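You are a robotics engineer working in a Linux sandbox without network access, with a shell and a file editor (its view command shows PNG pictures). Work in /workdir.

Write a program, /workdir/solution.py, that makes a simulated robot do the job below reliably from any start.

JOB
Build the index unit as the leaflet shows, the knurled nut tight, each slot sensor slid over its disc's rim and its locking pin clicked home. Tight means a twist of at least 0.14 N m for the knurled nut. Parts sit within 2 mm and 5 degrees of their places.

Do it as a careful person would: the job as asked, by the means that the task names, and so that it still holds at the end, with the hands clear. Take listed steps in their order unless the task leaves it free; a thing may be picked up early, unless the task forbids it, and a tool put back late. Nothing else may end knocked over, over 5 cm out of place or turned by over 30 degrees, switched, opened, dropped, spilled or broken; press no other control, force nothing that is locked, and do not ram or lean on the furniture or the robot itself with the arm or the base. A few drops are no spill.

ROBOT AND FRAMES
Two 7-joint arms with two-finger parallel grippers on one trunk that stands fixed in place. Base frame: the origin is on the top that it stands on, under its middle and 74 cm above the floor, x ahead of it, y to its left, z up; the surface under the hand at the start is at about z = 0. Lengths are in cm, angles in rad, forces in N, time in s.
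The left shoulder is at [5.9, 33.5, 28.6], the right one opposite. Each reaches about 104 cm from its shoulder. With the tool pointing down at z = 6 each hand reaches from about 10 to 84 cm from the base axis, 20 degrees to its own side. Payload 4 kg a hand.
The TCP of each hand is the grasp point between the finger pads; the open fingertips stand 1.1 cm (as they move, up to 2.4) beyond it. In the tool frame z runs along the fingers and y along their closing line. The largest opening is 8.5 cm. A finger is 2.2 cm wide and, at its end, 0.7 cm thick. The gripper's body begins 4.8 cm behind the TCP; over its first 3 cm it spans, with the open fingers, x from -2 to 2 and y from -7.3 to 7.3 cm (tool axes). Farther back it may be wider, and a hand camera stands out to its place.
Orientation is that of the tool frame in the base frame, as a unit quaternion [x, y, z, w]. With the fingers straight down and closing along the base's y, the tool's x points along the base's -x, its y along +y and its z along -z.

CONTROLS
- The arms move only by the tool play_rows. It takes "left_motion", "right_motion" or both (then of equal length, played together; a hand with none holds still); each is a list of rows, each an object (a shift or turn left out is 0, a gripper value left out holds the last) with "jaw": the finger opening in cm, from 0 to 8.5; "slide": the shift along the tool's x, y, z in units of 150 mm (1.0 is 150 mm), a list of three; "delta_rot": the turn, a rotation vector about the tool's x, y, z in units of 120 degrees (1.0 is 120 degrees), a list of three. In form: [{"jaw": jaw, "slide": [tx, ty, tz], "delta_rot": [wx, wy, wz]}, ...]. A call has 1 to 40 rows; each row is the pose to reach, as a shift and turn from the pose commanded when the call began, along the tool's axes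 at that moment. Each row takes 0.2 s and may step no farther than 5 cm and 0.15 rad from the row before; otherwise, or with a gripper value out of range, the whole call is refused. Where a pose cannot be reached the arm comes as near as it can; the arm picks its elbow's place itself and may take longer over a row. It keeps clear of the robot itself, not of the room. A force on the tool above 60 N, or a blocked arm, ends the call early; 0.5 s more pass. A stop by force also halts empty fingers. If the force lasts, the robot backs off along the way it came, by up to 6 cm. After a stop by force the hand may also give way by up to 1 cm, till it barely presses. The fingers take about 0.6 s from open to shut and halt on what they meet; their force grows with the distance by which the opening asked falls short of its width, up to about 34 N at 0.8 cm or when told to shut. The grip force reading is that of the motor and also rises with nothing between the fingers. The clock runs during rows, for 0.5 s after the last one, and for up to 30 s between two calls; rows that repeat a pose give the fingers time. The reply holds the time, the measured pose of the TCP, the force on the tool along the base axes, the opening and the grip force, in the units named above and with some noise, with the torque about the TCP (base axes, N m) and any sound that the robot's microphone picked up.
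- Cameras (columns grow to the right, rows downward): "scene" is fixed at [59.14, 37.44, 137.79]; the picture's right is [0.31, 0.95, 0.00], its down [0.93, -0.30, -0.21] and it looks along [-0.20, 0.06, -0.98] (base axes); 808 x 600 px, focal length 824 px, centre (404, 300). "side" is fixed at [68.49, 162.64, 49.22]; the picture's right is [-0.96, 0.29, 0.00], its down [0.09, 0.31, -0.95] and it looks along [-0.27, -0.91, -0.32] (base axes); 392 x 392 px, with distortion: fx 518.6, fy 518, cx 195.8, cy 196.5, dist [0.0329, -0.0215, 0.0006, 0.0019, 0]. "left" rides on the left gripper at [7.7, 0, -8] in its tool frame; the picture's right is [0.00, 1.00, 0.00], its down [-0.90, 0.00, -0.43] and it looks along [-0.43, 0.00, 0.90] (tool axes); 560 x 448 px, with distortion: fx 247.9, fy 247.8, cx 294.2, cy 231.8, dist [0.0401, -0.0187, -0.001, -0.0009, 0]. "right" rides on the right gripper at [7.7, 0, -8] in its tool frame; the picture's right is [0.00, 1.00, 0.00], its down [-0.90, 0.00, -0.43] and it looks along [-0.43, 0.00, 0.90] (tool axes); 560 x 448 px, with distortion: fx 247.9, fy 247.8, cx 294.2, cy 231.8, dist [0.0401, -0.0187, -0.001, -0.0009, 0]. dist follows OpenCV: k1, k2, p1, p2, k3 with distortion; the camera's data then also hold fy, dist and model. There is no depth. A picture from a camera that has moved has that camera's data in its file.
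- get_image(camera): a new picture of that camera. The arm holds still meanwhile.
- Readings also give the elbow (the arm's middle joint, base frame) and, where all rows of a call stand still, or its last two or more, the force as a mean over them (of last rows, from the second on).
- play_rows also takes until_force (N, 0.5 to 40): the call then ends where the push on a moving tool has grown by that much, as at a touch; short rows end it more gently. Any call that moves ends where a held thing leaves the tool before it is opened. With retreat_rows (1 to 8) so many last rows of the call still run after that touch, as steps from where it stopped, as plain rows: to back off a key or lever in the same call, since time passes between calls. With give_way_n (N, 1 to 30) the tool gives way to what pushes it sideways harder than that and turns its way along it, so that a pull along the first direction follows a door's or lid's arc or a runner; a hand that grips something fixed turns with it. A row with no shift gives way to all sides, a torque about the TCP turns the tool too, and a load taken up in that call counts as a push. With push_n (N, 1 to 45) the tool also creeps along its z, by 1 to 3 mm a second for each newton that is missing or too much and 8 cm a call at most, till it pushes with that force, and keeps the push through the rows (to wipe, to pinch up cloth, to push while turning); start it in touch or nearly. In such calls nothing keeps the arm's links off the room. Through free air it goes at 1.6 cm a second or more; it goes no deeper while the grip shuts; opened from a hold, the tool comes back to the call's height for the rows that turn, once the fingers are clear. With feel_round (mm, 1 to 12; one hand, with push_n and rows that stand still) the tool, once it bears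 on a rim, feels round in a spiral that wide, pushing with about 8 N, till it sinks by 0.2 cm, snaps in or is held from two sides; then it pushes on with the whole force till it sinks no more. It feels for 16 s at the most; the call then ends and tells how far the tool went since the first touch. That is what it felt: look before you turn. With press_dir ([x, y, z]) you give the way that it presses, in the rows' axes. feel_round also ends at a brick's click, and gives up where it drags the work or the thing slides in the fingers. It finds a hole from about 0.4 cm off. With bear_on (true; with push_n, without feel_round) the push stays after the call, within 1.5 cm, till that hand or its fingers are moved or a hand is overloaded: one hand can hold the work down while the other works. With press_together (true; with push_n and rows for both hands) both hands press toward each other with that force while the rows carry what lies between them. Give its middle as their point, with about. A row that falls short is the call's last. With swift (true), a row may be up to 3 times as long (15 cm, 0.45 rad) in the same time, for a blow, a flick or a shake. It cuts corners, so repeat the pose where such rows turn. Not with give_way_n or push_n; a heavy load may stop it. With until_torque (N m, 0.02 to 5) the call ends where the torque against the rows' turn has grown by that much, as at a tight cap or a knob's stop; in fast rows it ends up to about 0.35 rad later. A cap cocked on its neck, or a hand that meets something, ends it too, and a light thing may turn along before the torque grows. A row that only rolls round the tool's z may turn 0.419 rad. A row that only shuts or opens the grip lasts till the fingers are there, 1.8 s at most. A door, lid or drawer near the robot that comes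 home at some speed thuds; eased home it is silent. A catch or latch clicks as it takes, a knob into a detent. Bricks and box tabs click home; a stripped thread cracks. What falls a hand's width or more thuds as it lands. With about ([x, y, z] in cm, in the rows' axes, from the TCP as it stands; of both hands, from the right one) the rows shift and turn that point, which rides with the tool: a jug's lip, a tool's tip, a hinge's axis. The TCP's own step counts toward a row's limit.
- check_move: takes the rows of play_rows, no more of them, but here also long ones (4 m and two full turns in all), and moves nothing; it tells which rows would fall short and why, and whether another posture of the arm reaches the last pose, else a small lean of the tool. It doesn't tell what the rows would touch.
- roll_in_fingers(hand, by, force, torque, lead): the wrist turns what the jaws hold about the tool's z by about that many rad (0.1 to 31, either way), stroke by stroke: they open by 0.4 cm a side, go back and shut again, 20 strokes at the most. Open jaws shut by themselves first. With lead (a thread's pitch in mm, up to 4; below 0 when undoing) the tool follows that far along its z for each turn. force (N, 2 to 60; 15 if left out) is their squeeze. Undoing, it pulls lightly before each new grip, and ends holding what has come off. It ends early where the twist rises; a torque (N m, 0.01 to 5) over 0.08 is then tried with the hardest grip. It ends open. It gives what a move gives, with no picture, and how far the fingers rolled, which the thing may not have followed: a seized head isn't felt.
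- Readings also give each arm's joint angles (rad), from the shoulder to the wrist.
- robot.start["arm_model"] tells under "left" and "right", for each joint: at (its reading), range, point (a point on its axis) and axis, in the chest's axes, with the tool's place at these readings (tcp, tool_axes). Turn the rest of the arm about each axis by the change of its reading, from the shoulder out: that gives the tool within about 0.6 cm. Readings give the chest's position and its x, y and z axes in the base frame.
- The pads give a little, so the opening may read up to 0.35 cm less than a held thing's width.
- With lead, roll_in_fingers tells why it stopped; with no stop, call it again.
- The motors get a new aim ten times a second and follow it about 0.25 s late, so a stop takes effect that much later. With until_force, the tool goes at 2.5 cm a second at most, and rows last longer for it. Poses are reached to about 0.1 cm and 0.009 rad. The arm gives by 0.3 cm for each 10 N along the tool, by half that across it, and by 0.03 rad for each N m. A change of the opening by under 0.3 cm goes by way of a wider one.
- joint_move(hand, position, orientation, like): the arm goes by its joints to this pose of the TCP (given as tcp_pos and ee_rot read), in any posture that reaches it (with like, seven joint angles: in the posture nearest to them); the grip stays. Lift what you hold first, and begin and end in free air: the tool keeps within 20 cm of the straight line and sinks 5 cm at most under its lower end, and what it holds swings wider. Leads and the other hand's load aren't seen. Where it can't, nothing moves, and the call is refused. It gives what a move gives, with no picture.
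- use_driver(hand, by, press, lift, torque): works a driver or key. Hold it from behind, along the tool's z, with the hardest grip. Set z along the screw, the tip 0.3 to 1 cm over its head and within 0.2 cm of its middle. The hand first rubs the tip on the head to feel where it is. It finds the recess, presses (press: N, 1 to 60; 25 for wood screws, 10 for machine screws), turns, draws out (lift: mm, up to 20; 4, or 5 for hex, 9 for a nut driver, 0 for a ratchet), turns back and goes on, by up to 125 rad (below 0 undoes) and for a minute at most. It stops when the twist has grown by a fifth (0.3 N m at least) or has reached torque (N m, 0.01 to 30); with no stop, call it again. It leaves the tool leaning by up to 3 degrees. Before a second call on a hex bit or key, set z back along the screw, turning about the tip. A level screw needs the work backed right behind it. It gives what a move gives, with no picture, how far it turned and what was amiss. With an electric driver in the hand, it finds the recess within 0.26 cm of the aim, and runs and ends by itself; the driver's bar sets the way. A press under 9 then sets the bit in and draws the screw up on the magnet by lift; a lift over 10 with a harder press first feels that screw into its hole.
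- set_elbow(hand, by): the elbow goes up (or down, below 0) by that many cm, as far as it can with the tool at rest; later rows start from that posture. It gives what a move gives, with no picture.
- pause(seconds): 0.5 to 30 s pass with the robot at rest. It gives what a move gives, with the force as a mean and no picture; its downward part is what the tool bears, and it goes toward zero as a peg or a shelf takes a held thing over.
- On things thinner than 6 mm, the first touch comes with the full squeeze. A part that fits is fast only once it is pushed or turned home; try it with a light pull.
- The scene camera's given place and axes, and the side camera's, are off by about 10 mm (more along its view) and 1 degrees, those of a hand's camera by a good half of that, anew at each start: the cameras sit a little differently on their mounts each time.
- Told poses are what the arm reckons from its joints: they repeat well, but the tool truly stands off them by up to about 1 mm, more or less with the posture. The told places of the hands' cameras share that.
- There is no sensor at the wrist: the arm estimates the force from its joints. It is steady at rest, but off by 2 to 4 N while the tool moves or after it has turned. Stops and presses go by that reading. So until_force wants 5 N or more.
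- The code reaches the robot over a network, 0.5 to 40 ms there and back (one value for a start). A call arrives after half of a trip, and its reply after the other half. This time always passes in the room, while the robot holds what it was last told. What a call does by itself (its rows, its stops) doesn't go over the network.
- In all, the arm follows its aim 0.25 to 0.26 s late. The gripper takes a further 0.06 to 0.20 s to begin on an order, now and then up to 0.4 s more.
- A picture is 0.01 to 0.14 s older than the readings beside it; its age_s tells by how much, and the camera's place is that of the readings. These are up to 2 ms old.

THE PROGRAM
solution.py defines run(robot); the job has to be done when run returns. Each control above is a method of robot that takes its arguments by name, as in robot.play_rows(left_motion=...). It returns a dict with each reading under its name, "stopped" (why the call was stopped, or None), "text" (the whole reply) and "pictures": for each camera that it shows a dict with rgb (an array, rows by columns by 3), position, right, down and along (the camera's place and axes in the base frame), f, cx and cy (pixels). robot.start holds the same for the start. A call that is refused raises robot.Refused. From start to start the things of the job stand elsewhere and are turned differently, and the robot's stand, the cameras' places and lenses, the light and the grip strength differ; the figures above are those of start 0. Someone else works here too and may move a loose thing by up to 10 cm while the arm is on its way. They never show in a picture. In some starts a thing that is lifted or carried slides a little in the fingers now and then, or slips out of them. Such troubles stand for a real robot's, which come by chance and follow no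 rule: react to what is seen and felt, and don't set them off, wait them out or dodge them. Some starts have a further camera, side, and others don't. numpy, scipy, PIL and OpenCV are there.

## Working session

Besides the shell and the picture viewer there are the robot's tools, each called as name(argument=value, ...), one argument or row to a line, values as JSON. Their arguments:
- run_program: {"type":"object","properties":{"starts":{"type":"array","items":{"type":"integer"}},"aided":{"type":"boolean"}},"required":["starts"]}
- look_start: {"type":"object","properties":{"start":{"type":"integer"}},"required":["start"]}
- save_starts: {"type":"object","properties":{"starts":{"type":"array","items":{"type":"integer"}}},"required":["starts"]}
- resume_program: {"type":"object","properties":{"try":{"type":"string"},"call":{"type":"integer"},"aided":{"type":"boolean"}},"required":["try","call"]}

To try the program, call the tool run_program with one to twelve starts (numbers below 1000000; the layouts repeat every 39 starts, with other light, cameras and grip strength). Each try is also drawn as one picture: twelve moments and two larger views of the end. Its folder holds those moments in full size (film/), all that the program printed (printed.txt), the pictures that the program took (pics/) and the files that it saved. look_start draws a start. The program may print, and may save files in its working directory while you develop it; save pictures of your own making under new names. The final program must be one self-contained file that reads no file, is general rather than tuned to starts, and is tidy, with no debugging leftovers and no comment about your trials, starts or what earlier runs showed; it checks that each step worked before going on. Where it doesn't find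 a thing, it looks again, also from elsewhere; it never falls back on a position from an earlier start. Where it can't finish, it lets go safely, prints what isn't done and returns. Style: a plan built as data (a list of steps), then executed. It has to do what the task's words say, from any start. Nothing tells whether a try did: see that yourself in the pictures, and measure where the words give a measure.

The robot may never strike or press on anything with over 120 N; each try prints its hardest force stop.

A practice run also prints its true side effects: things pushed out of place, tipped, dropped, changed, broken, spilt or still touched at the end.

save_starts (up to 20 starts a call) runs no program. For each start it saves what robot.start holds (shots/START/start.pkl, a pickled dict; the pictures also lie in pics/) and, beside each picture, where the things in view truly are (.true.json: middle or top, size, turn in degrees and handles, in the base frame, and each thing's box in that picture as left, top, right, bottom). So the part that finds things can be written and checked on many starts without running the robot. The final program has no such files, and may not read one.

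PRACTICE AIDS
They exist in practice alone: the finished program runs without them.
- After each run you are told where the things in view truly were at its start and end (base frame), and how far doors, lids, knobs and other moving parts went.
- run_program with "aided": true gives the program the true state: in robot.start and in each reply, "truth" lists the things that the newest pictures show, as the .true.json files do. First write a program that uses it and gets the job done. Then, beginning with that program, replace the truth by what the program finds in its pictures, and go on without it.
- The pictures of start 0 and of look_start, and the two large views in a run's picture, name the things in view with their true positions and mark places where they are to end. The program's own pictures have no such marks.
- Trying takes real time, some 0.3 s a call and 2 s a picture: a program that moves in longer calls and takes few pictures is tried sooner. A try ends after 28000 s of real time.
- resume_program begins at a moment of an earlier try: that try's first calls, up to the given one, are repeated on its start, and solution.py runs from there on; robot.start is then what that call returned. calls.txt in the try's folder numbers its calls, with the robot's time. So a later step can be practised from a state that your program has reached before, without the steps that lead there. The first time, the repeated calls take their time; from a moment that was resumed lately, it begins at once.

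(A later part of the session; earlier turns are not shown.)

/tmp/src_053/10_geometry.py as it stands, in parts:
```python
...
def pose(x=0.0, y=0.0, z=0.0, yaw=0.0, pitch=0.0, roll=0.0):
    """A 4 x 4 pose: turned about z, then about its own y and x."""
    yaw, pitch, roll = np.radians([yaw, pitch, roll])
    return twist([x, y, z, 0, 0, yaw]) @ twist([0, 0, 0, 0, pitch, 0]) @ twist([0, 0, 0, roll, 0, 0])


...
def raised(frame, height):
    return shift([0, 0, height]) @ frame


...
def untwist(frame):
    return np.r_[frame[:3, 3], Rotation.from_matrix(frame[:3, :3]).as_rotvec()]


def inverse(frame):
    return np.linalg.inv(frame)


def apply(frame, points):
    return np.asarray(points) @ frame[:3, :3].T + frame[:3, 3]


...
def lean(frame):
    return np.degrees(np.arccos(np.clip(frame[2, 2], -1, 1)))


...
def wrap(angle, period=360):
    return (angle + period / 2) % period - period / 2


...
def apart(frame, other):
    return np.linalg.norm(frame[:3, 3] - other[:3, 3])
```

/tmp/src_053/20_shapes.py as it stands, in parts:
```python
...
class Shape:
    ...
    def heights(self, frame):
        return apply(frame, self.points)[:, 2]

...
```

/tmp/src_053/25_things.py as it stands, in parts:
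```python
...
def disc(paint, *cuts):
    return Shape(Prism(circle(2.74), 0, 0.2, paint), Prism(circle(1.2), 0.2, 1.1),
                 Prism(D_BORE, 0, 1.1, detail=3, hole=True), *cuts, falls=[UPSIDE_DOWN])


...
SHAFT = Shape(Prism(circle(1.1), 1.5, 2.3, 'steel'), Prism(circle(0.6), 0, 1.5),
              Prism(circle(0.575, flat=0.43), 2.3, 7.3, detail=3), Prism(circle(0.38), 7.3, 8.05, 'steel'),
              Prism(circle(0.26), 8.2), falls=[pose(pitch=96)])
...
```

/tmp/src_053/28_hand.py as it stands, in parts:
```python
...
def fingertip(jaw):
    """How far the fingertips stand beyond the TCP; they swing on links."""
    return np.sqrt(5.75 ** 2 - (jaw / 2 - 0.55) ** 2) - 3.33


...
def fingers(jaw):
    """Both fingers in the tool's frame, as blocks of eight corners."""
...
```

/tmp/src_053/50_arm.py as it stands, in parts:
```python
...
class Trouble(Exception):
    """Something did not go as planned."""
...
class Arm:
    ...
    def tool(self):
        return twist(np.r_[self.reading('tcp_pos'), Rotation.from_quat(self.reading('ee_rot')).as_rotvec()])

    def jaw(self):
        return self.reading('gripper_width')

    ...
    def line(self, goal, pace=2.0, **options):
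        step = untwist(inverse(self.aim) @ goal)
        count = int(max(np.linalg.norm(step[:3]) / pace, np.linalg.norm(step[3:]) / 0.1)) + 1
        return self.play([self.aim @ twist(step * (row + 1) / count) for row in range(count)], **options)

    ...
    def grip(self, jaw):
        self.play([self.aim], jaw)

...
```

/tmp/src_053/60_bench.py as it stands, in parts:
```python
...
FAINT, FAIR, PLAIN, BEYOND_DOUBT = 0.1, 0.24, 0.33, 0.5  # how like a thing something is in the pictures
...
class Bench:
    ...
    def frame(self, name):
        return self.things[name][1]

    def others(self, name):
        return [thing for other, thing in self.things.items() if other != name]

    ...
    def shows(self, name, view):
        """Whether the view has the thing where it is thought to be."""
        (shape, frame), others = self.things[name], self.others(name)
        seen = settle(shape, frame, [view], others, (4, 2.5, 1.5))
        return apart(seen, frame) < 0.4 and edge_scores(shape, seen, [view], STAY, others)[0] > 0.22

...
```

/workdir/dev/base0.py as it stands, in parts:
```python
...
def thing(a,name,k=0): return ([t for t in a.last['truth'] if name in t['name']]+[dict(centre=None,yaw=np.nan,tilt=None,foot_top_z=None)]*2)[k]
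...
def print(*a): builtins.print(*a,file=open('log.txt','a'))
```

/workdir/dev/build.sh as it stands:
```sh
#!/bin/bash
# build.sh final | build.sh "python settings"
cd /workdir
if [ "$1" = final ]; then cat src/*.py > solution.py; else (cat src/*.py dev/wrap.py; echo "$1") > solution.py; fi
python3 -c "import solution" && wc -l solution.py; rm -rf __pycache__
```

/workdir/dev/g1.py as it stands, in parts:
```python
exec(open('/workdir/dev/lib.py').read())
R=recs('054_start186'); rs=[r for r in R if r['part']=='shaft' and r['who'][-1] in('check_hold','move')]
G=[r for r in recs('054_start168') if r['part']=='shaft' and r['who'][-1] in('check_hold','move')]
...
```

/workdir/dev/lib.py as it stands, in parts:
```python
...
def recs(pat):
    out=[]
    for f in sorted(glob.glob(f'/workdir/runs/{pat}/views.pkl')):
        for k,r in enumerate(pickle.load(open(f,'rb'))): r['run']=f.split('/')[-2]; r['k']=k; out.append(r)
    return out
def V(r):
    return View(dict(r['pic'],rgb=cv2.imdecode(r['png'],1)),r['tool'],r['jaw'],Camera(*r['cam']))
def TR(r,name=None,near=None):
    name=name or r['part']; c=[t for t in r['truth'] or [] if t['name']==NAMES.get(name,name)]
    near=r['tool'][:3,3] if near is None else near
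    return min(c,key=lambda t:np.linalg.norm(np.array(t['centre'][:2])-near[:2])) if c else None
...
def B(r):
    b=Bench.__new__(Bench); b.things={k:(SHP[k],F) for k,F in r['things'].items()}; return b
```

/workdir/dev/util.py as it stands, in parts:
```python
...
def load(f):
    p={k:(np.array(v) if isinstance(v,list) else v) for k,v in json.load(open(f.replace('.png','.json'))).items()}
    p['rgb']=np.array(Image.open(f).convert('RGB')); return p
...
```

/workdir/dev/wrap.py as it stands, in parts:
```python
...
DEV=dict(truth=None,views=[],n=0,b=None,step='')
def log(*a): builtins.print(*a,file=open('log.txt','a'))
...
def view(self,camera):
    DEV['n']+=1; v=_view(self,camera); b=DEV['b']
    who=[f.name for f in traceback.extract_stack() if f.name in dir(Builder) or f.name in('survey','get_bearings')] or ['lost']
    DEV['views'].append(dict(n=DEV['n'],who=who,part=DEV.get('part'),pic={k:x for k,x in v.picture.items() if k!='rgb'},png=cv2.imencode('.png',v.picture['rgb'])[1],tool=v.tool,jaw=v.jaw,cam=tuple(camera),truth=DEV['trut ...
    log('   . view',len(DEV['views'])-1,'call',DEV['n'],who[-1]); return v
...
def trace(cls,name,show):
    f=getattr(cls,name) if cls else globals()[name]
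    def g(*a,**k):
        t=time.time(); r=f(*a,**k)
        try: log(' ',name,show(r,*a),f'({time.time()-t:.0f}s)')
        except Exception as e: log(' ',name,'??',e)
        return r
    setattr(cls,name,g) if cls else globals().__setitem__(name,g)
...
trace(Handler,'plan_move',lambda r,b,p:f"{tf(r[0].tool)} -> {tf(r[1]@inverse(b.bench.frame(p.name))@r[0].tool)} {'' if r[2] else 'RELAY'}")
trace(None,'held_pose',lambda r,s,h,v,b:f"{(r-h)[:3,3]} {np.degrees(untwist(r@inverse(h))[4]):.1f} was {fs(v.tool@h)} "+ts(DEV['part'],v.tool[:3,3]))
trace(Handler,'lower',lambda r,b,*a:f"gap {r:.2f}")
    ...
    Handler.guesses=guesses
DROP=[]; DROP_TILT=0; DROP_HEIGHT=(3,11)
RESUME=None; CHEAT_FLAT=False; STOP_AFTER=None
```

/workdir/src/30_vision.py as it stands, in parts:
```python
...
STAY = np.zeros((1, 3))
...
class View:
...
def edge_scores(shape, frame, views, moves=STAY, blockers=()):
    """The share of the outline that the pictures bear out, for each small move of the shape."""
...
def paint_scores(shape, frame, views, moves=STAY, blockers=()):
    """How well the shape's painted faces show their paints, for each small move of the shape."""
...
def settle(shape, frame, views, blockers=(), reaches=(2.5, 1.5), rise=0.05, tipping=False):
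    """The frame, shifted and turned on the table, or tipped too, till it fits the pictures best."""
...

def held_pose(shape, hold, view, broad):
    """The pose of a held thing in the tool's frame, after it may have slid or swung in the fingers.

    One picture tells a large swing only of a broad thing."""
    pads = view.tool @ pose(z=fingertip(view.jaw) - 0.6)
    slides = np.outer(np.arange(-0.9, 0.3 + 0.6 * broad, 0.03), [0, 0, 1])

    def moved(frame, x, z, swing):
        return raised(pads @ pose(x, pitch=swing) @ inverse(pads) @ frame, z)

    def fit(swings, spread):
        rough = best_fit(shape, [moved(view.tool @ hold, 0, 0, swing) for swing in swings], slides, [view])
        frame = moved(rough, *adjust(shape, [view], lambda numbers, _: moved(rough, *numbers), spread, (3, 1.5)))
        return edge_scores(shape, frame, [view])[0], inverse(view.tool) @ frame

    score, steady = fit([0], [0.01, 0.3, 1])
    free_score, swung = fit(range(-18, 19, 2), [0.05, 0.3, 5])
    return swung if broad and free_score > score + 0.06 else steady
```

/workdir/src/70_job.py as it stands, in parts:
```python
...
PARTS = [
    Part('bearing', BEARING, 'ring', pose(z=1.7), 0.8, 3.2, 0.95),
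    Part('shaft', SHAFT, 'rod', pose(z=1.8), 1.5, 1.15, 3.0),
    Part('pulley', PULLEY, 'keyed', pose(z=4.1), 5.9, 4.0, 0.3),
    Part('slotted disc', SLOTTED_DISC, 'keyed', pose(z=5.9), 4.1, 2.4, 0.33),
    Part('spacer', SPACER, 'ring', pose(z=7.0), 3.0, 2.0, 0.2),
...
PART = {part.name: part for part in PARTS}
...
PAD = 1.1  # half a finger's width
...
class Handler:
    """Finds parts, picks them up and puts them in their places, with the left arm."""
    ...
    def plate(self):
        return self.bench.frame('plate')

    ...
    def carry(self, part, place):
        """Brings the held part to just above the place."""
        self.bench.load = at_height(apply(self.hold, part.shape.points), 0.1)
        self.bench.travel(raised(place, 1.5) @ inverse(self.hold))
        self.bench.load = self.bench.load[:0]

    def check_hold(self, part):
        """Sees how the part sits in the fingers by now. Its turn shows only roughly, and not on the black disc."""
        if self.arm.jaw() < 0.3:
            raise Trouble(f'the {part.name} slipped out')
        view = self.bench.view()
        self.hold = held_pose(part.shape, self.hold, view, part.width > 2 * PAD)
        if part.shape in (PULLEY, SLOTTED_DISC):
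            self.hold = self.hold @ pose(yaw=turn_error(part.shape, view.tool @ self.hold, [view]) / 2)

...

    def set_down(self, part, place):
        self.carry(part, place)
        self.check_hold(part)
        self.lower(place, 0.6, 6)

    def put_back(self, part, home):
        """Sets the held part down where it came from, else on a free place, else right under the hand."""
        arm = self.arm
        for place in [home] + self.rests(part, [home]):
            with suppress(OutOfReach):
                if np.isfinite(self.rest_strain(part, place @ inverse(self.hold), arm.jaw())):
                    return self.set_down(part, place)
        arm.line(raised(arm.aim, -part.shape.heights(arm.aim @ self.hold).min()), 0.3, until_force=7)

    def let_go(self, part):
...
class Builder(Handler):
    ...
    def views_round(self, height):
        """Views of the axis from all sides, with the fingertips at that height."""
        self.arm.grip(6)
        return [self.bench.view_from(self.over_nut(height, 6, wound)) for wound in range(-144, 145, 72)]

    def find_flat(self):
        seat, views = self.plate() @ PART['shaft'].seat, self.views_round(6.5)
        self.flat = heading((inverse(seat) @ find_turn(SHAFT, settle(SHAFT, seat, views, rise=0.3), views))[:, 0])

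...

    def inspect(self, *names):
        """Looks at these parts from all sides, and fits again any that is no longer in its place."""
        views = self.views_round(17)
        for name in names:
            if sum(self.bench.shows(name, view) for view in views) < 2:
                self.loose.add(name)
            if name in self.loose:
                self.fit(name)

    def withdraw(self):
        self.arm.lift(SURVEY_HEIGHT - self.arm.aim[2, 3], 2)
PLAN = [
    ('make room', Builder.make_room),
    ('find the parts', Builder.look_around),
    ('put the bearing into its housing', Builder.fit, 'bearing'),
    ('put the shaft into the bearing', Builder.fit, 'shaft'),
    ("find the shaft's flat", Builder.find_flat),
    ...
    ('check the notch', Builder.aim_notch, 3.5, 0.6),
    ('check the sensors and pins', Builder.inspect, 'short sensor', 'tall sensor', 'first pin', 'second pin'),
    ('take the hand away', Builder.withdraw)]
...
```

View /workdir/pics/g1.png

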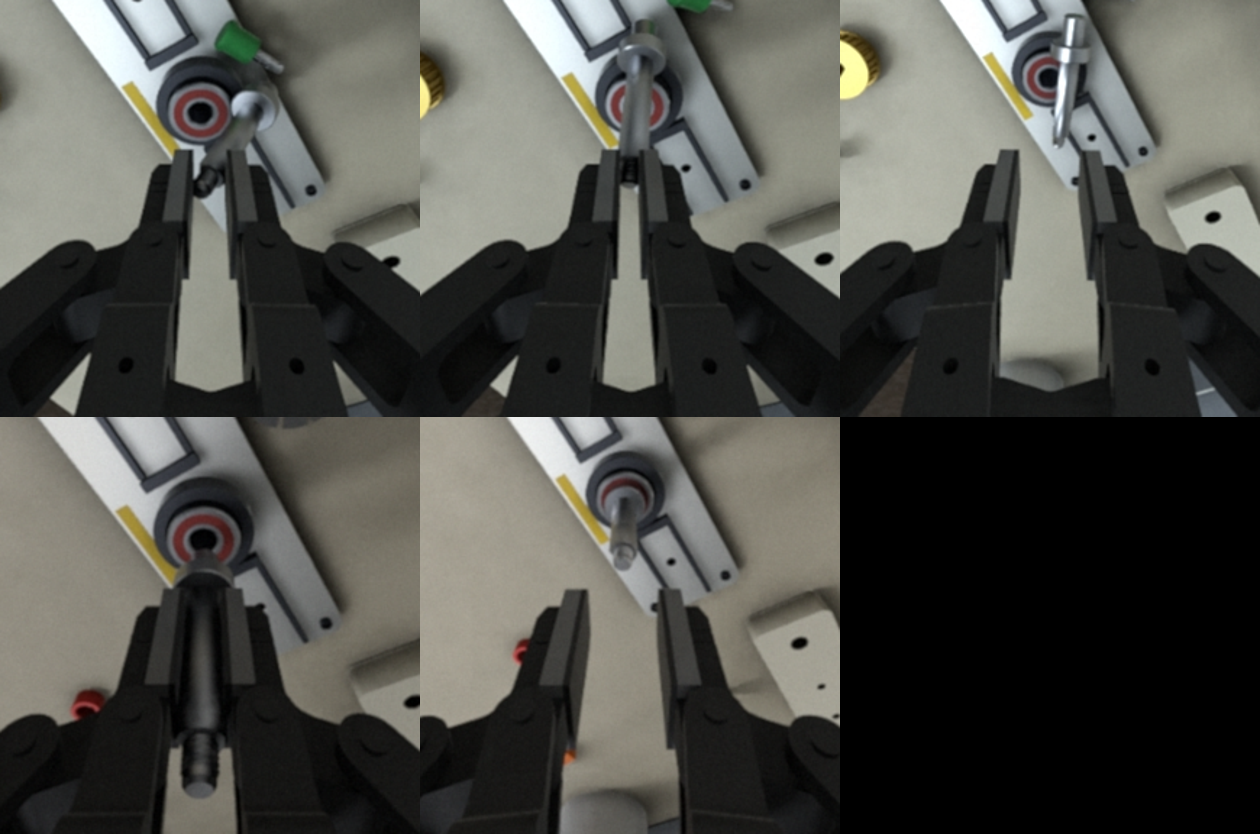

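```bash
cd /workdir; cat > dev/g2.py <<'E'
exec(open('/workdir/dev/lib.py').read())
keep=[]
for d in sorted(glob.glob('/workdir/runs/05[0-24]_*')+glob.glob('/workdir/runs/04[0-7]_*')):
    try: R=recs(d.split('/')[-1])
    except Exception: continue
    cnt={}
    for r in R:
        w=r['who'][-1]
        if w in('check_hold','move') or 'find_flat' in r['who']:
            k=(r['part'],w); cnt[k]=cnt.get(k,0)+1
            if cnt[k]<=(5 if r['part'] in(None,'shaft') else 3): keep.append(r)
pickle.dump(keep,open('/tmp/hold_cases.pkl','wb')); print(len(keep))
E
python3 dev/g2.py; ls -la /tmp/hold_cases.pkl
cat > dev/g3.py <<'E'
exec(open('/workdir/dev/lib.py').read())
K=pickle.load(open('/tmp/hold_cases.pkl','rb')); rows={}
for r in K:
    if r['who'][-1]!='check_hold': continue
    p=PART[r['part']]; t=TR(r)
    if not t: continue
    v=V(r); F=v.tool@held_pose(p.shape,r['hold'],v,p.width>2*PAD)
    c=apply(F,p.shape.middle+[1.0*(p.kind=='sensor'),0,0]); err=np.linalg.norm(c-t['centre']); dt=abs(abs(lean(F)-90)-abs(t['tilt']-90))
    e=edge_scores(p.shape,F,[v])[0]; pa=paint_scores(p.shape,F,[v])[0]
    rows.setdefault(p.name.replace('first ','').replace('second ',''),[]).append((e,pa,err,dt,r['jaw']-p.width,r['run'],r['k'],'set_down' in r['who']))
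for k,v in rows.items():
    good=[x for x in v if x[2]<.45 and x[3]<9]; bad=[x for x in v if x not in good]
    print(k,len(good),'edge pct',np.percentile([x[0] for x in good],[0,2,5,25,50]).round(2),'paint',np.percentile([x[1] for x in good],[0,2,5,25,50]).round(2))
    print('   low:',[(round(float(x[0]),2),x[5][:3]+x[5][9:],x[6],int(x[7])) for x in sorted(good)[:4]])
    for x in sorted(bad,key=lambda x:-x[2])[:7]: print('   BAD edge %.2f paint %.2f err %.2f dtilt %.0f djaw %.2f'%x[:5],*x[5:])
E
cat > dev/g4.py <<'E'
exec(open('/workdir/dev/lib.py').read())
K=pickle.load(open('/tmp/hold_cases.pkl','rb')); runs={}
for r in K:
    if 'find_flat' in r['who']: runs.setdefault(r['run'],[]).append(r)
out=[]
for k,rs in runs.items():
    vs=[V(r) for r in rs]; seat=rs[0]['things']['plate']@PART['shaft'].seat; F=settle(SHAFT,seat,vs,rise=.3); t=TR(rs[-1],'shaft')
    out.append((round(float(edge_scores(SHAFT,F,vs)[0]),2),round(float(apart(F,seat)),2),int(sum(B(rs[0]).shows('shaft',v) for v in vs)),k,t and t['tilt']))
out.sort(); print(len(out),out[:8],out[-1])
rows={}
for r in K:
    if r['who'][-1]!='move': continue
    p=PART[r['part']]; v=V(r); b=B(r); shape,frame=b.things[p.name]; o=b.others(p.name); t=TR(r,near=frame[:3,3])
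    if not t: continue
    seen=settle(shape,frame,[v],o,(4,2.5,1.5)); c=apply(frame,p.shape.middle+[1.0*(p.kind=='sensor'),0,0])
    rows.setdefault(p.name,[]).append((edge_scores(shape,seen,[v],STAY,o)[0],apart(seen,frame),np.linalg.norm(c-t['centre']),90-abs(t['tilt']-90),r['run']))
    i=list(PART).index(p.name)
    if i<6:
        q=PARTS[i+1]; f=r['things']['plate']@q.seat; o=b.others(q.name); seen=settle(q.shape,f,[v],o,(4,2.5,1.5))
        rows.setdefault(q.name,[]).append((edge_scores(q.shape,seen,[v],STAY,o)[0],apart(seen,f),99,0,'absent'))
for k,v in rows.items():
    good=[x for x in v if x[2]<.35 and x[3]<6]; bad=[x for x in v if x not in good and x[4]!='absent']; ab=[x[0] for x in v if x[4]=='absent' and x[1]<.4]
    print(k,len(good),np.percentile([x[0] for x in good],[0,2,5,25,50]).round(2),'absent',np.percentile(ab,[50,90,100]).round(2) if ab else '')
    for x in bad: print('   BAD edge %.2f apart %.2f err %.2f tilt %.0f'%x[:4],x[4])
E
(python3 dev/g3.py > /tmp/a.txt 2>&1 & python3 dev/g4.py > /tmp/b.txt 2>&1; wait); cat /tmp/a.txt /tmp/b.txt
```

```text
1465
-rw-r--r-- 1 agent agent 498039114 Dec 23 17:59 /tmp/hold_cases.pkl
bearing 66 edge pct [0.75 0.77 0.77 0.8  0.82] paint [0.87 0.97 0.98 0.99 0.99]
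   low: [(0.75, '0472', 21, 0), (0.76, '05263', 21, 0), (0.77, '054163', 26, 0), (0.77, '05161', 30, 0)]
shaft 61 edge pct [0.18 0.2  0.22 0.28 0.34] paint [0.22 0.33 0.35 0.45 0.53]
   low: [(0.18, '0412', 26, 0), (0.19, '0478', 27, 0), (0.21, '0478', 26, 0), (0.22, '0472', 26, 0)]
   BAD edge -0.07 paint 0.72 err 3.22 dtilt 25 djaw 0.14 054_start186 26 False
   BAD edge -0.07 paint 0.80 err 2.84 dtilt 23 djaw 0.06 054_start186 27 False
   BAD edge -0.18 paint 0.62 err 2.51 dtilt 29 djaw -0.45 054_start186 28 False
   BAD edge -0.06 paint 0.66 err 1.98 dtilt 30 djaw -0.45 054_start186 29 False
   BAD edge 0.19 paint 0.56 err 1.71 dtilt 3 djaw 0.07 041_start29 27 False
   BAD edge 0.15 paint 0.07 err 1.68 dtilt 2 djaw 0.00 041_start7 27 False
   BAD edge 0.04 paint 0.48 err 1.68 dtilt 30 djaw -0.45 054_start186 30 False
pulley 60 edge pct [0.64 0.72 0.75 0.79 0.83] paint [0.64 0.82 0.84 0.99 0.99]
   low: [(0.64, '0459', 82, 1), (0.72, '05051', 36, 0), (0.73, '054168', 36, 0), (0.75, '05072', 51, 0)]
slotted disc 52 edge pct [0.3  0.37 0.39 0.44 0.49] paint [0.55 0.61 0.62 0.69 0.73]
   low: [(0.3, '05150', 41, 0), (0.37, '05065', 75, 0), (0.39, '04631', 68, 0), (0.39, '04013', 41, 0)]
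   BAD edge 0.45 paint 0.63 err 0.56 dtilt 2 djaw -0.01 051_start49 45 False
   BAD edge 0.34 paint 0.63 err 0.48 dtilt 2 djaw 0.00 052_start75 41 False
spacer 53 edge pct [0.49 0.53 0.53 0.56 0.61] paint [0.98 0.98 0.98 0.98 0.98]
   low: [(0.49, '054187', 47, 0), (0.53, '04637', 46, 0), (0.53, '05060', 46, 0), (0.53, '05161', 78, 0)]
   BAD edge 0.35 paint 0.65 err 0.92 dtilt 0 djaw 0.01 047_start31 47 False
home disc 56 edge pct [0.4  0.44 0.46 0.55 0.61] paint [0.51 0.54 0.58 0.66 0.73]
   low: [(0.4, '05267', 61, 0), (0.44, '04013', 51, 0), (0.44, '04614', 64, 0), (0.46, '04729', 51, 0)]
nut 56 edge pct [0.36 0.61 0.62 0.64 0.67] paint [0.98 0.98 0.98 0.98 0.98]
   low: [(0.36, '0412', 62, 1), (0.61, '05275', 56, 0), (0.62, '05271', 61, 0), (0.62, '0418', 56, 0)]
short sensor 70 edge pct [0.29 0.4  0.44 0.56 0.63] paint [0.34 0.62 0.7  0.75 0.81]
   low: [(0.29, '05295', 109, 0), (0.38, '0418', 110, 1), (0.44, '0472', 94, 1), (0.44, '0418', 102, 1)]
   BAD edge 0.25 paint 0.60 err 1.39 dtilt 23 djaw -0.01 051_start56 84 True
   BAD edge 0.24 paint 0.11 err 1.20 dtilt 15 djaw 0.03 045_start9 151 True
tall sensor 54 edge pct [0.29 0.34 0.44 0.6  0.64] paint [0.18 0.21 0.61 0.85 0.96]
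   low: [(0.29, '05263', 101, 0), (0.34, '05161', 123, 0), (0.41, '04129', 100, 0), (0.45, '04729', 92, 0)]
   BAD edge -0.02 paint 0.03 err 1.97 dtilt 25 djaw 0.29 050_start54 129 False
pin 84 edge pct [0.24 0.33 0.35 0.44 0.58] paint [0.45 0.48 0.5  0.78 0.95]
   low: [(0.24, '0477', 137, 0), (0.33, '05040', 107, 0), (0.34, '04714', 101, 0), (0.34, '0478', 92, 0)]
   BAD edge 0.22 paint 0.98 err 0.52 dtilt 0 djaw 2.10 040_start35 101 True
   BAD edge 0.55 paint 0.97 err 0.17 dtilt 10 djaw -0.07 047_start31 116 False
   BAD edge 0.51 paint 0.97 err 0.13 dtilt 10 djaw -0.07 047_start31 115 False
56 [(0.06, 0.06, 0, '054_start186', 90), (0.47, 0.03, 5, '046_start37', 0), (0.47, 0.07, 5, '041_start37', 0), (0.47, 0.1, 5, '047_start14', 0), (0.48, 0.04, 5, '051_start55', 0), (0.48, 0.05, 5, '051_start61', 0), (0.48, 0.07, 5, '047_start37', 0), (0.49, 0.02, 5, '040_start35', 0)] (0.62, 0.06, 5, '046_start29', 0)
bearing 61 [0.82 0.85 0.87 0.89 0.9 ] absent 
   BAD edge 0.43 apart 0.05 err 0.41 tilt 15 041_start29
   BAD edge 0.38 apart 0.06 err 0.76 tilt 16 045_start14
shaft 55 [0.3  0.35 0.36 0.44 0.49] absent [0.02 0.05 0.22]
   BAD edge 0.18 apart 0.23 err 7.66 tilt 71 041_start7
   BAD edge 0.40 apart 0.32 err 2.16 tilt 90 054_start186
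pulley 54 [0.54 0.55 0.59 0.63 0.7 ] absent [0.18 0.26 0.37]
   BAD edge 0.03 apart 0.11 err 9.78 tilt 0 054_start186
   BAD edge 0.06 apart 0.11 err 11.89 tilt 90 054_start186
   BAD edge -0.06 apart 0.11 err 10.18 tilt 0 054_start186
slotted disc 54 [0.24 0.25 0.27 0.34 0.37] absent [0.07 0.14 0.16]
spacer 54 [0.53 0.54 0.55 0.58 0.62] absent [0.13 0.23 0.31]
home disc 54 [0.4  0.4  0.41 0.47 0.52] absent [0.11 0.18 0.25]
nut 52 [0.74 0.74 0.75 0.76 0.78] absent [0.04 0.08 0.13]
short sensor 42 [0.   0.33 0.43 0.47 0.51] absent 
tall sensor 42 [0.48 0.5  0.53 0.6  0.66] absent 
   BAD edge 0.19 apart 0.13 err 5.26 tilt 80 050_start54
first pin 38 [0.38 0.39 0.42 0.55 0.66] absent 
second pin 39 [0.47 0.56 0.63 0.69 0.71] absent 
```

```bash
cd /workdir && python3 - <<'E'
def sub(p,a,b):
    s=open(p).read(); assert s.count(a)==1,(p,a,s.count(a)); open(p,'w').write(s.replace(a,b))
sub('src/30_vision.py','''def held_pose(shape, hold, view, broad):
    """The pose of a held thing in the tool's frame, after it may have slid or swung in the fingers.

    One picture tells a large swing only of a broad thing."""
    pads = view.tool @ pose(z=fingertip(view.jaw) - 0.6)
    slides = np.outer(np.arange(-0.9, 0.3 + 0.6 * broad, 0.03), [0, 0, 1])
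''','''def held_pose(shape, hold, view, slack, broad):
    """The score and the pose, in the tool's frame, of a held thing that may have swung, or slid by up to slack.

    One picture tells a large swing only of a broad thing."""
    pads = view.tool @ pose(z=fingertip(view.jaw) - 0.6)
    slides = np.outer(np.arange(-slack, 0.3 + 0.6 * broad, 0.03), [0, 0, 1])
''')
sub('src/30_vision.py','''    score, steady = fit([0], [0.01, 0.3, 1])
    free_score, swung = fit(range(-18, 19, 2), [0.05, 0.3, 5])
    return swung if broad and free_score > score + 0.06 else steady
''','''    steady, swung = fit([0], [0.01, 0.3, 1]), fit(range(-18, 19, 2), [0.05, 0.3, 5])
    return swung if broad and swung[0] > steady[0] + 0.06 else steady
''')
E
cat > dev/g5.py <<'E'
exec(open('/workdir/dev/lib.py').read())
K=pickle.load(open('/tmp/hold_cases.pkl','rb')); rows={}
K=[r for r in K if r['who'][-1]=='check_hold'][int(sys.argv[1])::2]
for r in K:
    p=PART[r['part']]; t=TR(r)
    if not t: continue
    v=V(r); o=[]
    for slack in .9,p.shape.height-p.grip:
        s,h=held_pose(p.shape,r['hold'],v,slack,p.width>2*PAD); F=v.tool@h
        o+=[s,np.linalg.norm(apply(F,p.shape.middle+[1.0*(p.kind=='sensor'),0,0])-t['centre'])]
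    if abs(o[1]-o[3])>.12 or o[3]>.6: print(p.name,r['run'],r['k'],'narrow %.2f err %.2f | wide %.2f err %.2f'%tuple(o),'tilt',t['tilt'])
E
(python3 dev/g5.py 0 > /tmp/a.txt 2>&1 & python3 dev/g5.py 1 > /tmp/b.txt 2>&1; wait); cat /tmp/a.txt /tmp/b.txt | sort
```

```text
second pin 047_start7 137 narrow 0.24 err 0.05 | wide 0.24 err 1.45 tilt 0
shaft 041_start2 26 narrow 0.18 err 0.14 | wide 0.37 err 4.22 tilt 0
shaft 041_start2 27 narrow 0.28 err 0.09 | wide 0.36 err 1.59 tilt 0
shaft 041_start29 27 narrow 0.19 err 1.71 | wide 0.20 err 1.72 tilt 3
shaft 041_start29 28 narrow 0.16 err 0.69 | wide 0.12 err 5.74 tilt 3
shaft 041_start29 29 narrow 0.13 err 0.68 | wide 0.10 err 5.69 tilt 3
shaft 041_start29 30 narrow 0.18 err 0.66 | wide 0.06 err 4.87 tilt 2
shaft 041_start30 26 narrow 0.33 err 0.15 | wide 0.34 err 4.97 tilt 0
shaft 041_start7 24 narrow 0.23 err 0.43 | wide 0.30 err 4.48 tilt 1
shaft 041_start7 25 narrow 0.27 err 0.33 | wide 0.37 err 3.04 tilt 1
shaft 041_start7 26 narrow 0.22 err 0.66 | wide 0.34 err 2.94 tilt 1
shaft 041_start7 27 narrow 0.15 err 1.68 | wide 0.34 err 3.18 tilt 2
shaft 045_start9 63 narrow 0.40 err 0.22 | wide 0.41 err 5.04 tilt 0
shaft 046_start14 26 narrow 0.27 err 0.23 | wide 0.27 err 3.88 tilt 0
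shaft 046_start2 26 narrow 0.23 err 0.07 | wide 0.35 err 4.38 tilt 0
shaft 047_start14 26 narrow 0.25 err 0.22 | wide 0.26 err 3.80 tilt 0
shaft 047_start2 26 narrow 0.22 err 0.10 | wide 0.31 err 4.10 tilt 0
shaft 047_start8 26 narrow 0.21 err 0.42 | wide 0.26 err 4.25 tilt 0
shaft 050_start40 26 narrow 0.34 err 0.06 | wide 0.34 err 4.16 tilt 0
shaft 050_start60 26 narrow 0.26 err 0.10 | wide 0.33 err 3.87 tilt 0
shaft 051_start59 27 narrow 0.28 err 0.08 | wide 0.31 err 4.05 tilt 0
shaft 052_start63 26 narrow 0.32 err 0.08 | wide 0.31 err 4.15 tilt 0
shaft 052_start67 27 narrow 0.26 err 0.13 | wide 0.36 err 4.56 tilt 0
shaft 054_start163 31 narrow 0.29 err 0.10 | wide 0.29 err 4.52 tilt 0
shaft 054_start186 26 narrow -0.07 err 3.22 | wide 0.26 err 1.51 tilt 26
shaft 054_start186 27 narrow -0.07 err 2.84 | wide 0.21 err 1.41 tilt 24
shaft 054_start186 28 narrow -0.18 err 2.51 | wide 0.28 err 1.77 tilt 30
shaft 054_start186 29 narrow -0.06 err 1.98 | wide 0.16 err 1.77 tilt 30
shaft 054_start186 30 narrow 0.04 err 1.68 | wide 0.19 err 1.89 tilt 30
short sensor 045_start9 151 narrow 0.24 err 1.20 | wide 0.24 err 1.20 tilt 15
short sensor 051_start56 84 narrow 0.25 err 1.39 | wide 0.25 err 1.39 tilt 23
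spacer 047_start31 47 narrow 0.35 err 0.92 | wide 0.35 err 0.92 tilt 0
tall sensor 050_start54 129 narrow -0.02 err 1.97 | wide 0.06 err 1.63 tilt 27
```

```bash
cd /workdir && python3 - <<'E'
def sub(p,a,b):
    s=open(p).read(); assert s.count(a)==1,(p,a,s.count(a)); open(p,'w').write(s.replace(a,b))
sub('src/30_vision.py','''def held_pose(shape, hold, view, slack, broad):
    """The score and the pose, in the tool's frame, of a held thing that may have swung, or slid by up to slack.
''','''def held_pose(shape, hold, view, broad):
    """The score and the pose, in the tool's frame, of a held thing that may have slid or swung in the fingers.
''')
sub('src/30_vision.py','np.arange(-slack, 0.3','np.arange(-0.9, 0.3')
sub('src/70_job.py','''        """Sees how the part sits in the fingers by now. Its turn shows only roughly, and not on the black disc."""
        if self.arm.jaw() < 0.3:
            raise Trouble(f'the {part.name} slipped out')
        view = self.bench.view()
        self.hold = held_pose(part.shape, self.hold, view, part.width > 2 * PAD)
''','''        """Sees how the part sits in the fingers by now; if that is not made out, it is taken to hang by its top.

        Its turn shows only roughly, and not on the black disc."""
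        if self.arm.jaw() < 0.3:
            raise Trouble(f'the {part.name} slipped out')
        view = self.bench.view()
        score, self.hold = held_pose(part.shape, self.hold, view, part.width > 2 * PAD)
        if score < FAINT:
            self.hold = pose(z=part.shape.height - part.grip) @ self.hold
            raise Trouble(f'the {part.name} has shifted in the fingers')
''')
sub('src/70_job.py','''        """Sets the held part down where it came from, else on a free place, else right under the hand."""
''','''        """Sets the held part down by feel where it came from, else on a free place, else right under the hand."""
''')
sub('src/70_job.py','''                    return self.set_down(part, place)
        arm.line(raised(arm.aim, -part.shape.heights(arm.aim @ self.hold).min()), 0.3, until_force=7)
''','''                    self.carry(part, place)
                    break
        arm.line(raised(arm.aim, -apply(arm.aim, np.vstack(fingers(arm.jaw())))[:, 2].min()), 0.2, until_force=7)
''')
sub('src/70_job.py','''    def find_flat(self):
        seat, views = self.plate() @ PART['shaft'].seat, self.views_round(6.5)
''','''    def inspect(self, height, *names):
        """Checks these parts from all sides, and gives the views. The next attempt fits a missing one anew."""
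        for name in names:
            if name in self.loose:
                self.fit(name)
        views = self.views_round(height)
        if missing := [name for name in names if sum(self.bench.shows(name, view) for view in views) < 2]:
            self.loose.update(missing)
            raise Trouble(f'the {missing[0]} is not in its place')
        return views

    def find_flat(self):
        seat, views = self.plate() @ PART['shaft'].seat, self.inspect(6.5, 'shaft')
''')
sub('src/70_job.py','''    def inspect(self, *names):
        """Looks at these parts from all sides, and fits again any that is no longer in its place."""
        views = self.views_round(17)
        for name in names:
            if sum(self.bench.shows(name, view) for view in views) < 2:
                self.loose.add(name)
            if name in self.loose:
                self.fit(name)

''','')
sub('src/70_job.py',"Builder.inspect, 'short sensor'","Builder.inspect, 17, 'short sensor'")
E
cat > dev/g6.py <<'E'
exec(open('/workdir/dev/lib.py').read())
for d in sorted(glob.glob('/workdir/runs/05[124]_*')):
    R=[r for r in recs(d.split('/')[-1]) if 'inspect' in r['who']][-5:]
    if not R: continue
    vs=[V(r) for r in R]; b=B(R[0])
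    print(d[-8:],[int(sum(b.shows(n,v) for v in vs)) for n in ('short sensor','tall sensor','first pin','second pin')],end='; ')
E
python3 dev/g6.py; echo; grep -n -A32 "STEP tighten_nut" runs/054_start187/log.txt | grep -v -E "view|swing" | cut -c1-210 | head -48
```

```text
_start49 [5, 5, 5, 4]; _start50 [5, 5, 5, 4]; _start55 [5, 5, 5, 4]; _start57 [5, 5, 5, 4]; _start58 [5, 5, 5, 4]; _start59 [5, 5, 5, 4]; _start61 [5, 5, 5, 4]; _start46 [5, 5, 5, 5]; _start62 [5, 5, 5, 4]; _start63 [5, 5, 5, 4]; _start66 [5, 5, 5, 4]; _start67 [5, 5, 5, 4]; _start71 [5, 5, 5, 4]; _start75 [5, 5, 5, 4]; _start95 [5, 5, 5, 5]; start163 [5, 5, 5, 5]; start168 [5, 5, 5, 4]; start169 [5, 5, 5, 4]; start173 [5, 5, 4, 5]; start187 [5, 5, 5, 4]; start191 [5, 5, 5, 4]; start193 [5, 5, 5, 4]; 
427:STEP tighten_nut call 354 real 1182
428-   . 355 664.5 rows {'jaw': 6.0} [50.2  47.39 14.97] y-32 t0 err [-0.04 -0.05  0.02] F [0.5, -0.9, 1.3] -0.26 w 6.01   TRUE [50.2, 47.4, 9.9] y-171.0 t0 z9.2 rel 156.0 index 33.0
439-  notch_angle 167.5 TRUE [50.1, 47.3, 8.6] y33.0 t0 z8.0 (33s)
440-   . 366 696.8 rows  [50.2  47.39 15.47] y-18 t0 err [-0.    0.02  0.02] F [-1.7, -1.4, 0.5] -0.14 w 6.01   TRUE [50.2, 47.4, 9.9] y-171.0 t0 z9.2 rel 156.0 index 33.0
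441-   . 367 697.5 rows  [50.2  47.39 15.47] y-32 t0 err [-0.   -0.01  0.04] F [-0.5, -0.6, 0.0] 0.0 w 6.01   TRUE [50.2, 47.4, 9.9] y-171.0 t0 z9.2 rel 156.0 index 33.0
442-   . 369 699.8 rows {'jaw': 1.2} [50.2  47.39 15.47] y-32 t0 err [-0.   -0.01  0.02] F [-0.8, 0.4, 1.7] 0.02 w 1.24   TRUE [50.2, 47.4, 9.9] y-171.0 t0 z9.2 rel 156.0 index 33.0
443-   . 370 700.7 rows  [50.2  47.39 13.27] y-32 t0 err [ 0.01 -0.   -0.01] F [-0.4, -2.6, 0.9] 0.05 w 1.24   TRUE [50.2, 47.4, 9.9] y-171.0 t0 z9.2 rel 156.0 index 33.0
444-   . 371 702.4 rows  [50.2  47.39 11.97] y-32 t0 err [0.05 0.06 1.02] F [-3.4, -2.0, 18.1] 0.01 w 1.27   TRUE [50.2, 47.4, 9.9] y-171.0 t0 z9.2 rel 156.0 index 33.0
445-   . 372 704.5 rows  [50.18 47.36 10.82] y-32 t0 err [ 0.1  -0.11  1.77] F [-8.3, -3.1, 34.2] 0.04 w 3.07   TRUE [50.3, 47.4, 9.9] y-171.0 t1 z9.1 rel 156.0 index 33.0
446-   . 373 706.0 rows  [50.18 47.36 15.48] y-32 t0 err [ 0.11 -0.03 -2.49] F [-0.3, -1.0, 0.2] 0.01 w 1.15 stopped in row 6 (left hand): the held t  TRUE [50.2, 47.4, 9.9] y-171.0 t0 z9.2 rel 156.0 index 33.0
447-   . 374 708.3 rows  [50.18 47.36 15.48] y-32 t0 err [0.01 0.02 0.01] F [-1.2, -1.2, -0.1] -0.29 w 1.15   TRUE [50.2, 47.4, 9.9] y-171.0 t0 z9.2 rel 156.0 index 33.0
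448-   . 375 709.0 rows  [50.19 47.38 14.37] y-32 t-0 err [-0.05 -0.01 -0.01] F [0.1, -1.1, 0.1] -0.13 w 1.15   TRUE [50.2, 47.4, 9.9] y-171.0 t0 z9.2 rel 156.0 index 33.0
449-   . 376 710.8 rows  [50.19 47.38 14.37] y-117 t-0 err [ 0.04 -0.02 -0.07] F [5.4, -2.1, 0.9] -0.33 w 1.15   TRUE [50.2, 47.4, 9.9] y-171.0 t0 z9.2 rel 156.0 index 33.0
450-   . 378 713.9 rows {'jaw': 6.0} [50.2  47.39 14.37] y-117 t0 err [-0.01 -0.03 -0.06] F [4.0, -3.3, 1.2] -0.39 w 6.04   TRUE [50.2, 47.4, 9.9] y-171.0 t0 z9.2 rel 156.0 index 33.0
451-   . 379 715.4 rows {'until_force': 10} [50.2  47.39 11.87] y-117 t0 err [-0.03 -0.   -0.11] F [0.3, 0.7, -0.7] 0.44 w 6.04   TRUE [50.2, 47.4, 9.9] y-171.0 t0 z9.2 rel 156.0 index 33.0
452-   . 380 716.7 rows {'jaw': 0.0} [50.2  47.39 11.87] y-117 t0 err [-0.04 -0.01 -0.07] F [0.9, -1.7, 0.8] 0.19 w 2.57   TRUE [50.2, 47.4, 9.9] y-171.0 t0 z9.2 rel 156.0 index 33.0
453-   . 381 717.4 rows  [50.2  47.39 11.47] y-117 t0 err [-0.01 -0.01  0.33] F [-1.8, -2.3, 8.6] 0.25 w 2.57   TRUE [50.2, 47.4, 9.9] y-171.0 t0 z9.2 rel 156.0 index 33.0
454-   . 382 720.3 rows  [50.2  47.39 11.44] y-207 t0 err [0.02 0.02 0.35] F [-1.6, 0.5, 8.7] 0.09 w 2.57   TRUE [50.3, 47.4, 9.9] y99.0 t0 z9.2 rel 156.0 index -57.0
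455-   . 383 721.0 rows  [50.2  47.39 11.84] y-207 t0 err [-0.06 -0.03 -0.05] F [1.0, 0.8, 1.7] 0.17 w 2.57   TRUE [50.2, 47.3, 9.9] y99.0 t0 z9.2 rel 156.0 index -57.0
456-   . 384 722.1 rows {'jaw': 6.0} [50.2  47.39 11.84] y-207 t0 err [-0.05 -0.03 -0.05] F [1.4, 0.8, 0.2] 0.28 w 6.04   TRUE [50.2, 47.3, 9.9] y99.0 t0 z9.2 rel 156.0 index -57.0
457-   . 385 723.0 rows  [50.2  47.39 14.34] y-207 t0 err [-0.01 -0.    0.03] F [-0.5, -0.1, -1.1] 0.0 w 6.04   TRUE [50.2, 47.3, 9.9] y99.0 t0 z9.2 rel 156.0 index -57.0
458-  TROUBLE the nut did not drag the braked shaft along
459:STEP tighten_nut call 385 real 1260
460-   . 386 723.7 rows {'jaw': 6.0} [50.2  47.39 14.34] y-207 t0 err [-0.02 -0.04 -0.02] F [0.4, 0.4, -0.5] 0.1 w 6.04   TRUE [50.2, 47.3, 9.9] y99.0 t0 z9.2 rel 156.0 index -57.0
471-  notch_angle 81.7 TRUE [50.2, 47.3, 8.6] y-57.0 t0 z8.0 (27s)
472-   . 397 748.9 rows  [50.2  47.39 15.47] y-18 t0 err [-0.04 -0.03  0.01] F [-5.2, 2.8, -0.6] 0.28 w 6.04   TRUE [50.2, 47.3, 9.9] y99.0 t0 z9.2 rel 156.0 index -57.0
473-   . 398 749.6 rows  [50.2  47.39 15.47] y-32 t0 err [ 0.02 -0.03 -0.01] F [-3.3, 2.7, -0.9] 0.3 w 6.04   TRUE [50.2, 47.3, 9.9] y99.0 t0 z9.2 rel 156.0 index -57.0
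474-   . 400 751.7 rows {'jaw': 1.2} [50.2  47.39 15.47] y-32 t0 err [ 0.02 -0.03 -0.02] F [-3.8, 3.4, -0.8] 0.4 w 1.21   TRUE [50.2, 47.3, 9.9] y99.0 t0 z9.2 rel 156.0 index -57.0
475-   . 401 752.6 rows  [50.2  47.39 13.27] y-32 t0 err [ 0.03 -0.01  0.01] F [-4.7, 3.0, -1.4] 0.32 w 1.21   TRUE [50.2, 47.3, 9.9] y99.0 t0 z9.2 rel 156.0 index -57.0
476-   . 402 754.4 rows  [50.2  47.39 11.97] y-32 t0 err [ 0.05 -0.    1.02] F [-7.7, 0.8, 19.1] 0.32 w 1.27   TRUE [50.2, 47.3, 9.9] y99.0 t0 z9.2 rel 156.0 index -57.0
477-   . 403 755.9 rows  [50.18 47.39 10.95] y-32 t0 err [0.16 0.05 2.03] F [-11.8, -0.1, 38.0] 0.33 w 1.36   TRUE [50.3, 47.3, 9.9] y99.0 t1 z9.1 rel 156.0 index -57.0
478-   . 404 756.8 rows  [50.11 47.37 10.69] y-32 t0 err [0.24 0.07 2.29] F [-12.9, 1.4, 42.6] 0.27 w 1.36   TRUE [50.3, 47.3, 9.9] y99.0 t1 z9.1 rel 156.0 index -57.0
479-   . 405 758.4 rows  [50.04 47.35 10.61] y-52 t0 err [0.28 0.1  2.39] F [-5.1, 2.0, 3.0] 0.2 w 1.24 stopped in row 4 (left hand): the held t  TRUE [50.3, 47.4, 9.9] y80.0 t0 z9.1 rel 141.0 index -61.0
480-   . 406 760.9 rows  [50.04 47.35 10.71] y-72 t0 err [0.42 0.01 2.26] F [-6.5, -0.4, 42.6] 0.34 w 1.33   TRUE [50.3, 47.4, 9.8] y65.0 t0 z9.1 rel 140.0 index -75.0
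481-   . 407 762.2 rows  [49.91 47.36 10.63] y-92 t0 err [ 0.47 -0.02  2.34] F [-6.0, -1.9, 44.1] 0.21 w 1.33   TRUE [50.2, 47.5, 9.8] y45.0 t0 z9.1 rel 134.0 index -89.0
482-   . 408 763.6 rows  [49.82 47.39 10.61] y-112 t0 err [ 0.47 -0.08  2.35] F [-8.2, -2.9, 46.3] 0.23 w 1.33   TRUE [50.2, 47.5, 9.8] y25.0 t0 z9.1 rel 133.0 index -108.0
483-   . 409 766.0 rows  [49.82 47.39 14.9 ] y-112 t0 err [ 0.29 -0.03 -1.9 ] F [-0.5, -0.7, 0.3] 0.27 w 1.21 stopped in row 10 (left hand): the held   TRUE [50.2, 47.4, 9.9] y24.0 t0 z9.2 rel 133.0 index -109.
484-   . 410 767.9 rows  [49.82 47.39 14.9 ] y-112 t0 err [-0.01 -0.01  0.06] F [0.1, 0.8, -1.8] 0.29 w 1.21   TRUE [50.2, 47.4, 9.9] y24.0 t0 z9.2 rel 133.0 index -109.0
485-   . 411 769.0 rows {'jaw': 6.0} [49.81 47.38 14.96] y-112 t0 err [-0.02  0.01 -0.02] F [0.1, 0.2, -1.1] 0.32 w 6.08   TRUE [50.2, 47.4, 9.9] y24.0 t0 z9.2 rel 133.0 index -109.0
```

```bash
cd /workdir && python3 - <<'E'
p='dev/wrap.py'; s=open(p).read()
s=s.replace('''trace(None,'held_pose',lambda r,s,h,v,b:f"{(r-h)[:3,3]} {np.degrees(untwist(r@inverse(h))[4]):.1f} was''','''trace(None,'held_pose',lambda r,s,h,v,b:f"{r[0]:.2f} {(r[1]-h)[:3,3]} {np.degrees(untwist(r[1]@inverse(h))[4]):.1f} was''')
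s=s.replace("DROP=[]; DROP_TILT=0","""def slide_test():
    PLAN[:]=[p for p in PLAN if p[0] in('make room','find the parts',"find the shaft's flat") or p[2:] in(('bearing',),('shaft',),('tall sensor',))]
    todo=['shaft','tall sensor']; pk=Handler.pick; ft=Handler.fit
    def rng(b): return DEV.setdefault('rng',np.random.default_rng(int(1e4*b.bench.camera.gains[0])))
    def pick(b,part,grip,views):
        F=pk(b,part,grip,views)
        if part.name in todo and apart(F,pose(45.6,30.3))>.5:
            todo.remove(part.name); d=(part.shape.height-part.grip)*rng(b).uniform(.45,.88)
            b.arm.grip(part.width+1); b.arm.line(raised(b.arm.aim,d)); b.arm.grip(0); log('  SLID',d)
        return F
    Handler.pick=pick
    def skip(b,name):
        if rng(b).random()<.35 and apart(b.bench.frame(name),pose(45.6,30.3))>1 and 'shaft' in todo:
            b.bench.things[name]=SHAFT,b.plate()@PART[name].seat; b.loose.discard(name); log('  SKIPPED')
        else: ft(b,name)
    skip.__name__='fit'; PLAN[3]=(PLAN[3][0],skip,'shaft')
    def fit(b,name): DEV['part']=name; ft(b,name)
    Handler.fit=fit
DROP=[]; DROP_TILT=0""")
open(p,'w').write(s)
E
rm -f /tmp/hold_cases.pkl.bak; dev/build.sh "ATTEMPTS=5;slide_test()"; awk 'length>120{print FILENAME": "FNR": "length}' src/*.py
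```

```text
1809 solution.py
```

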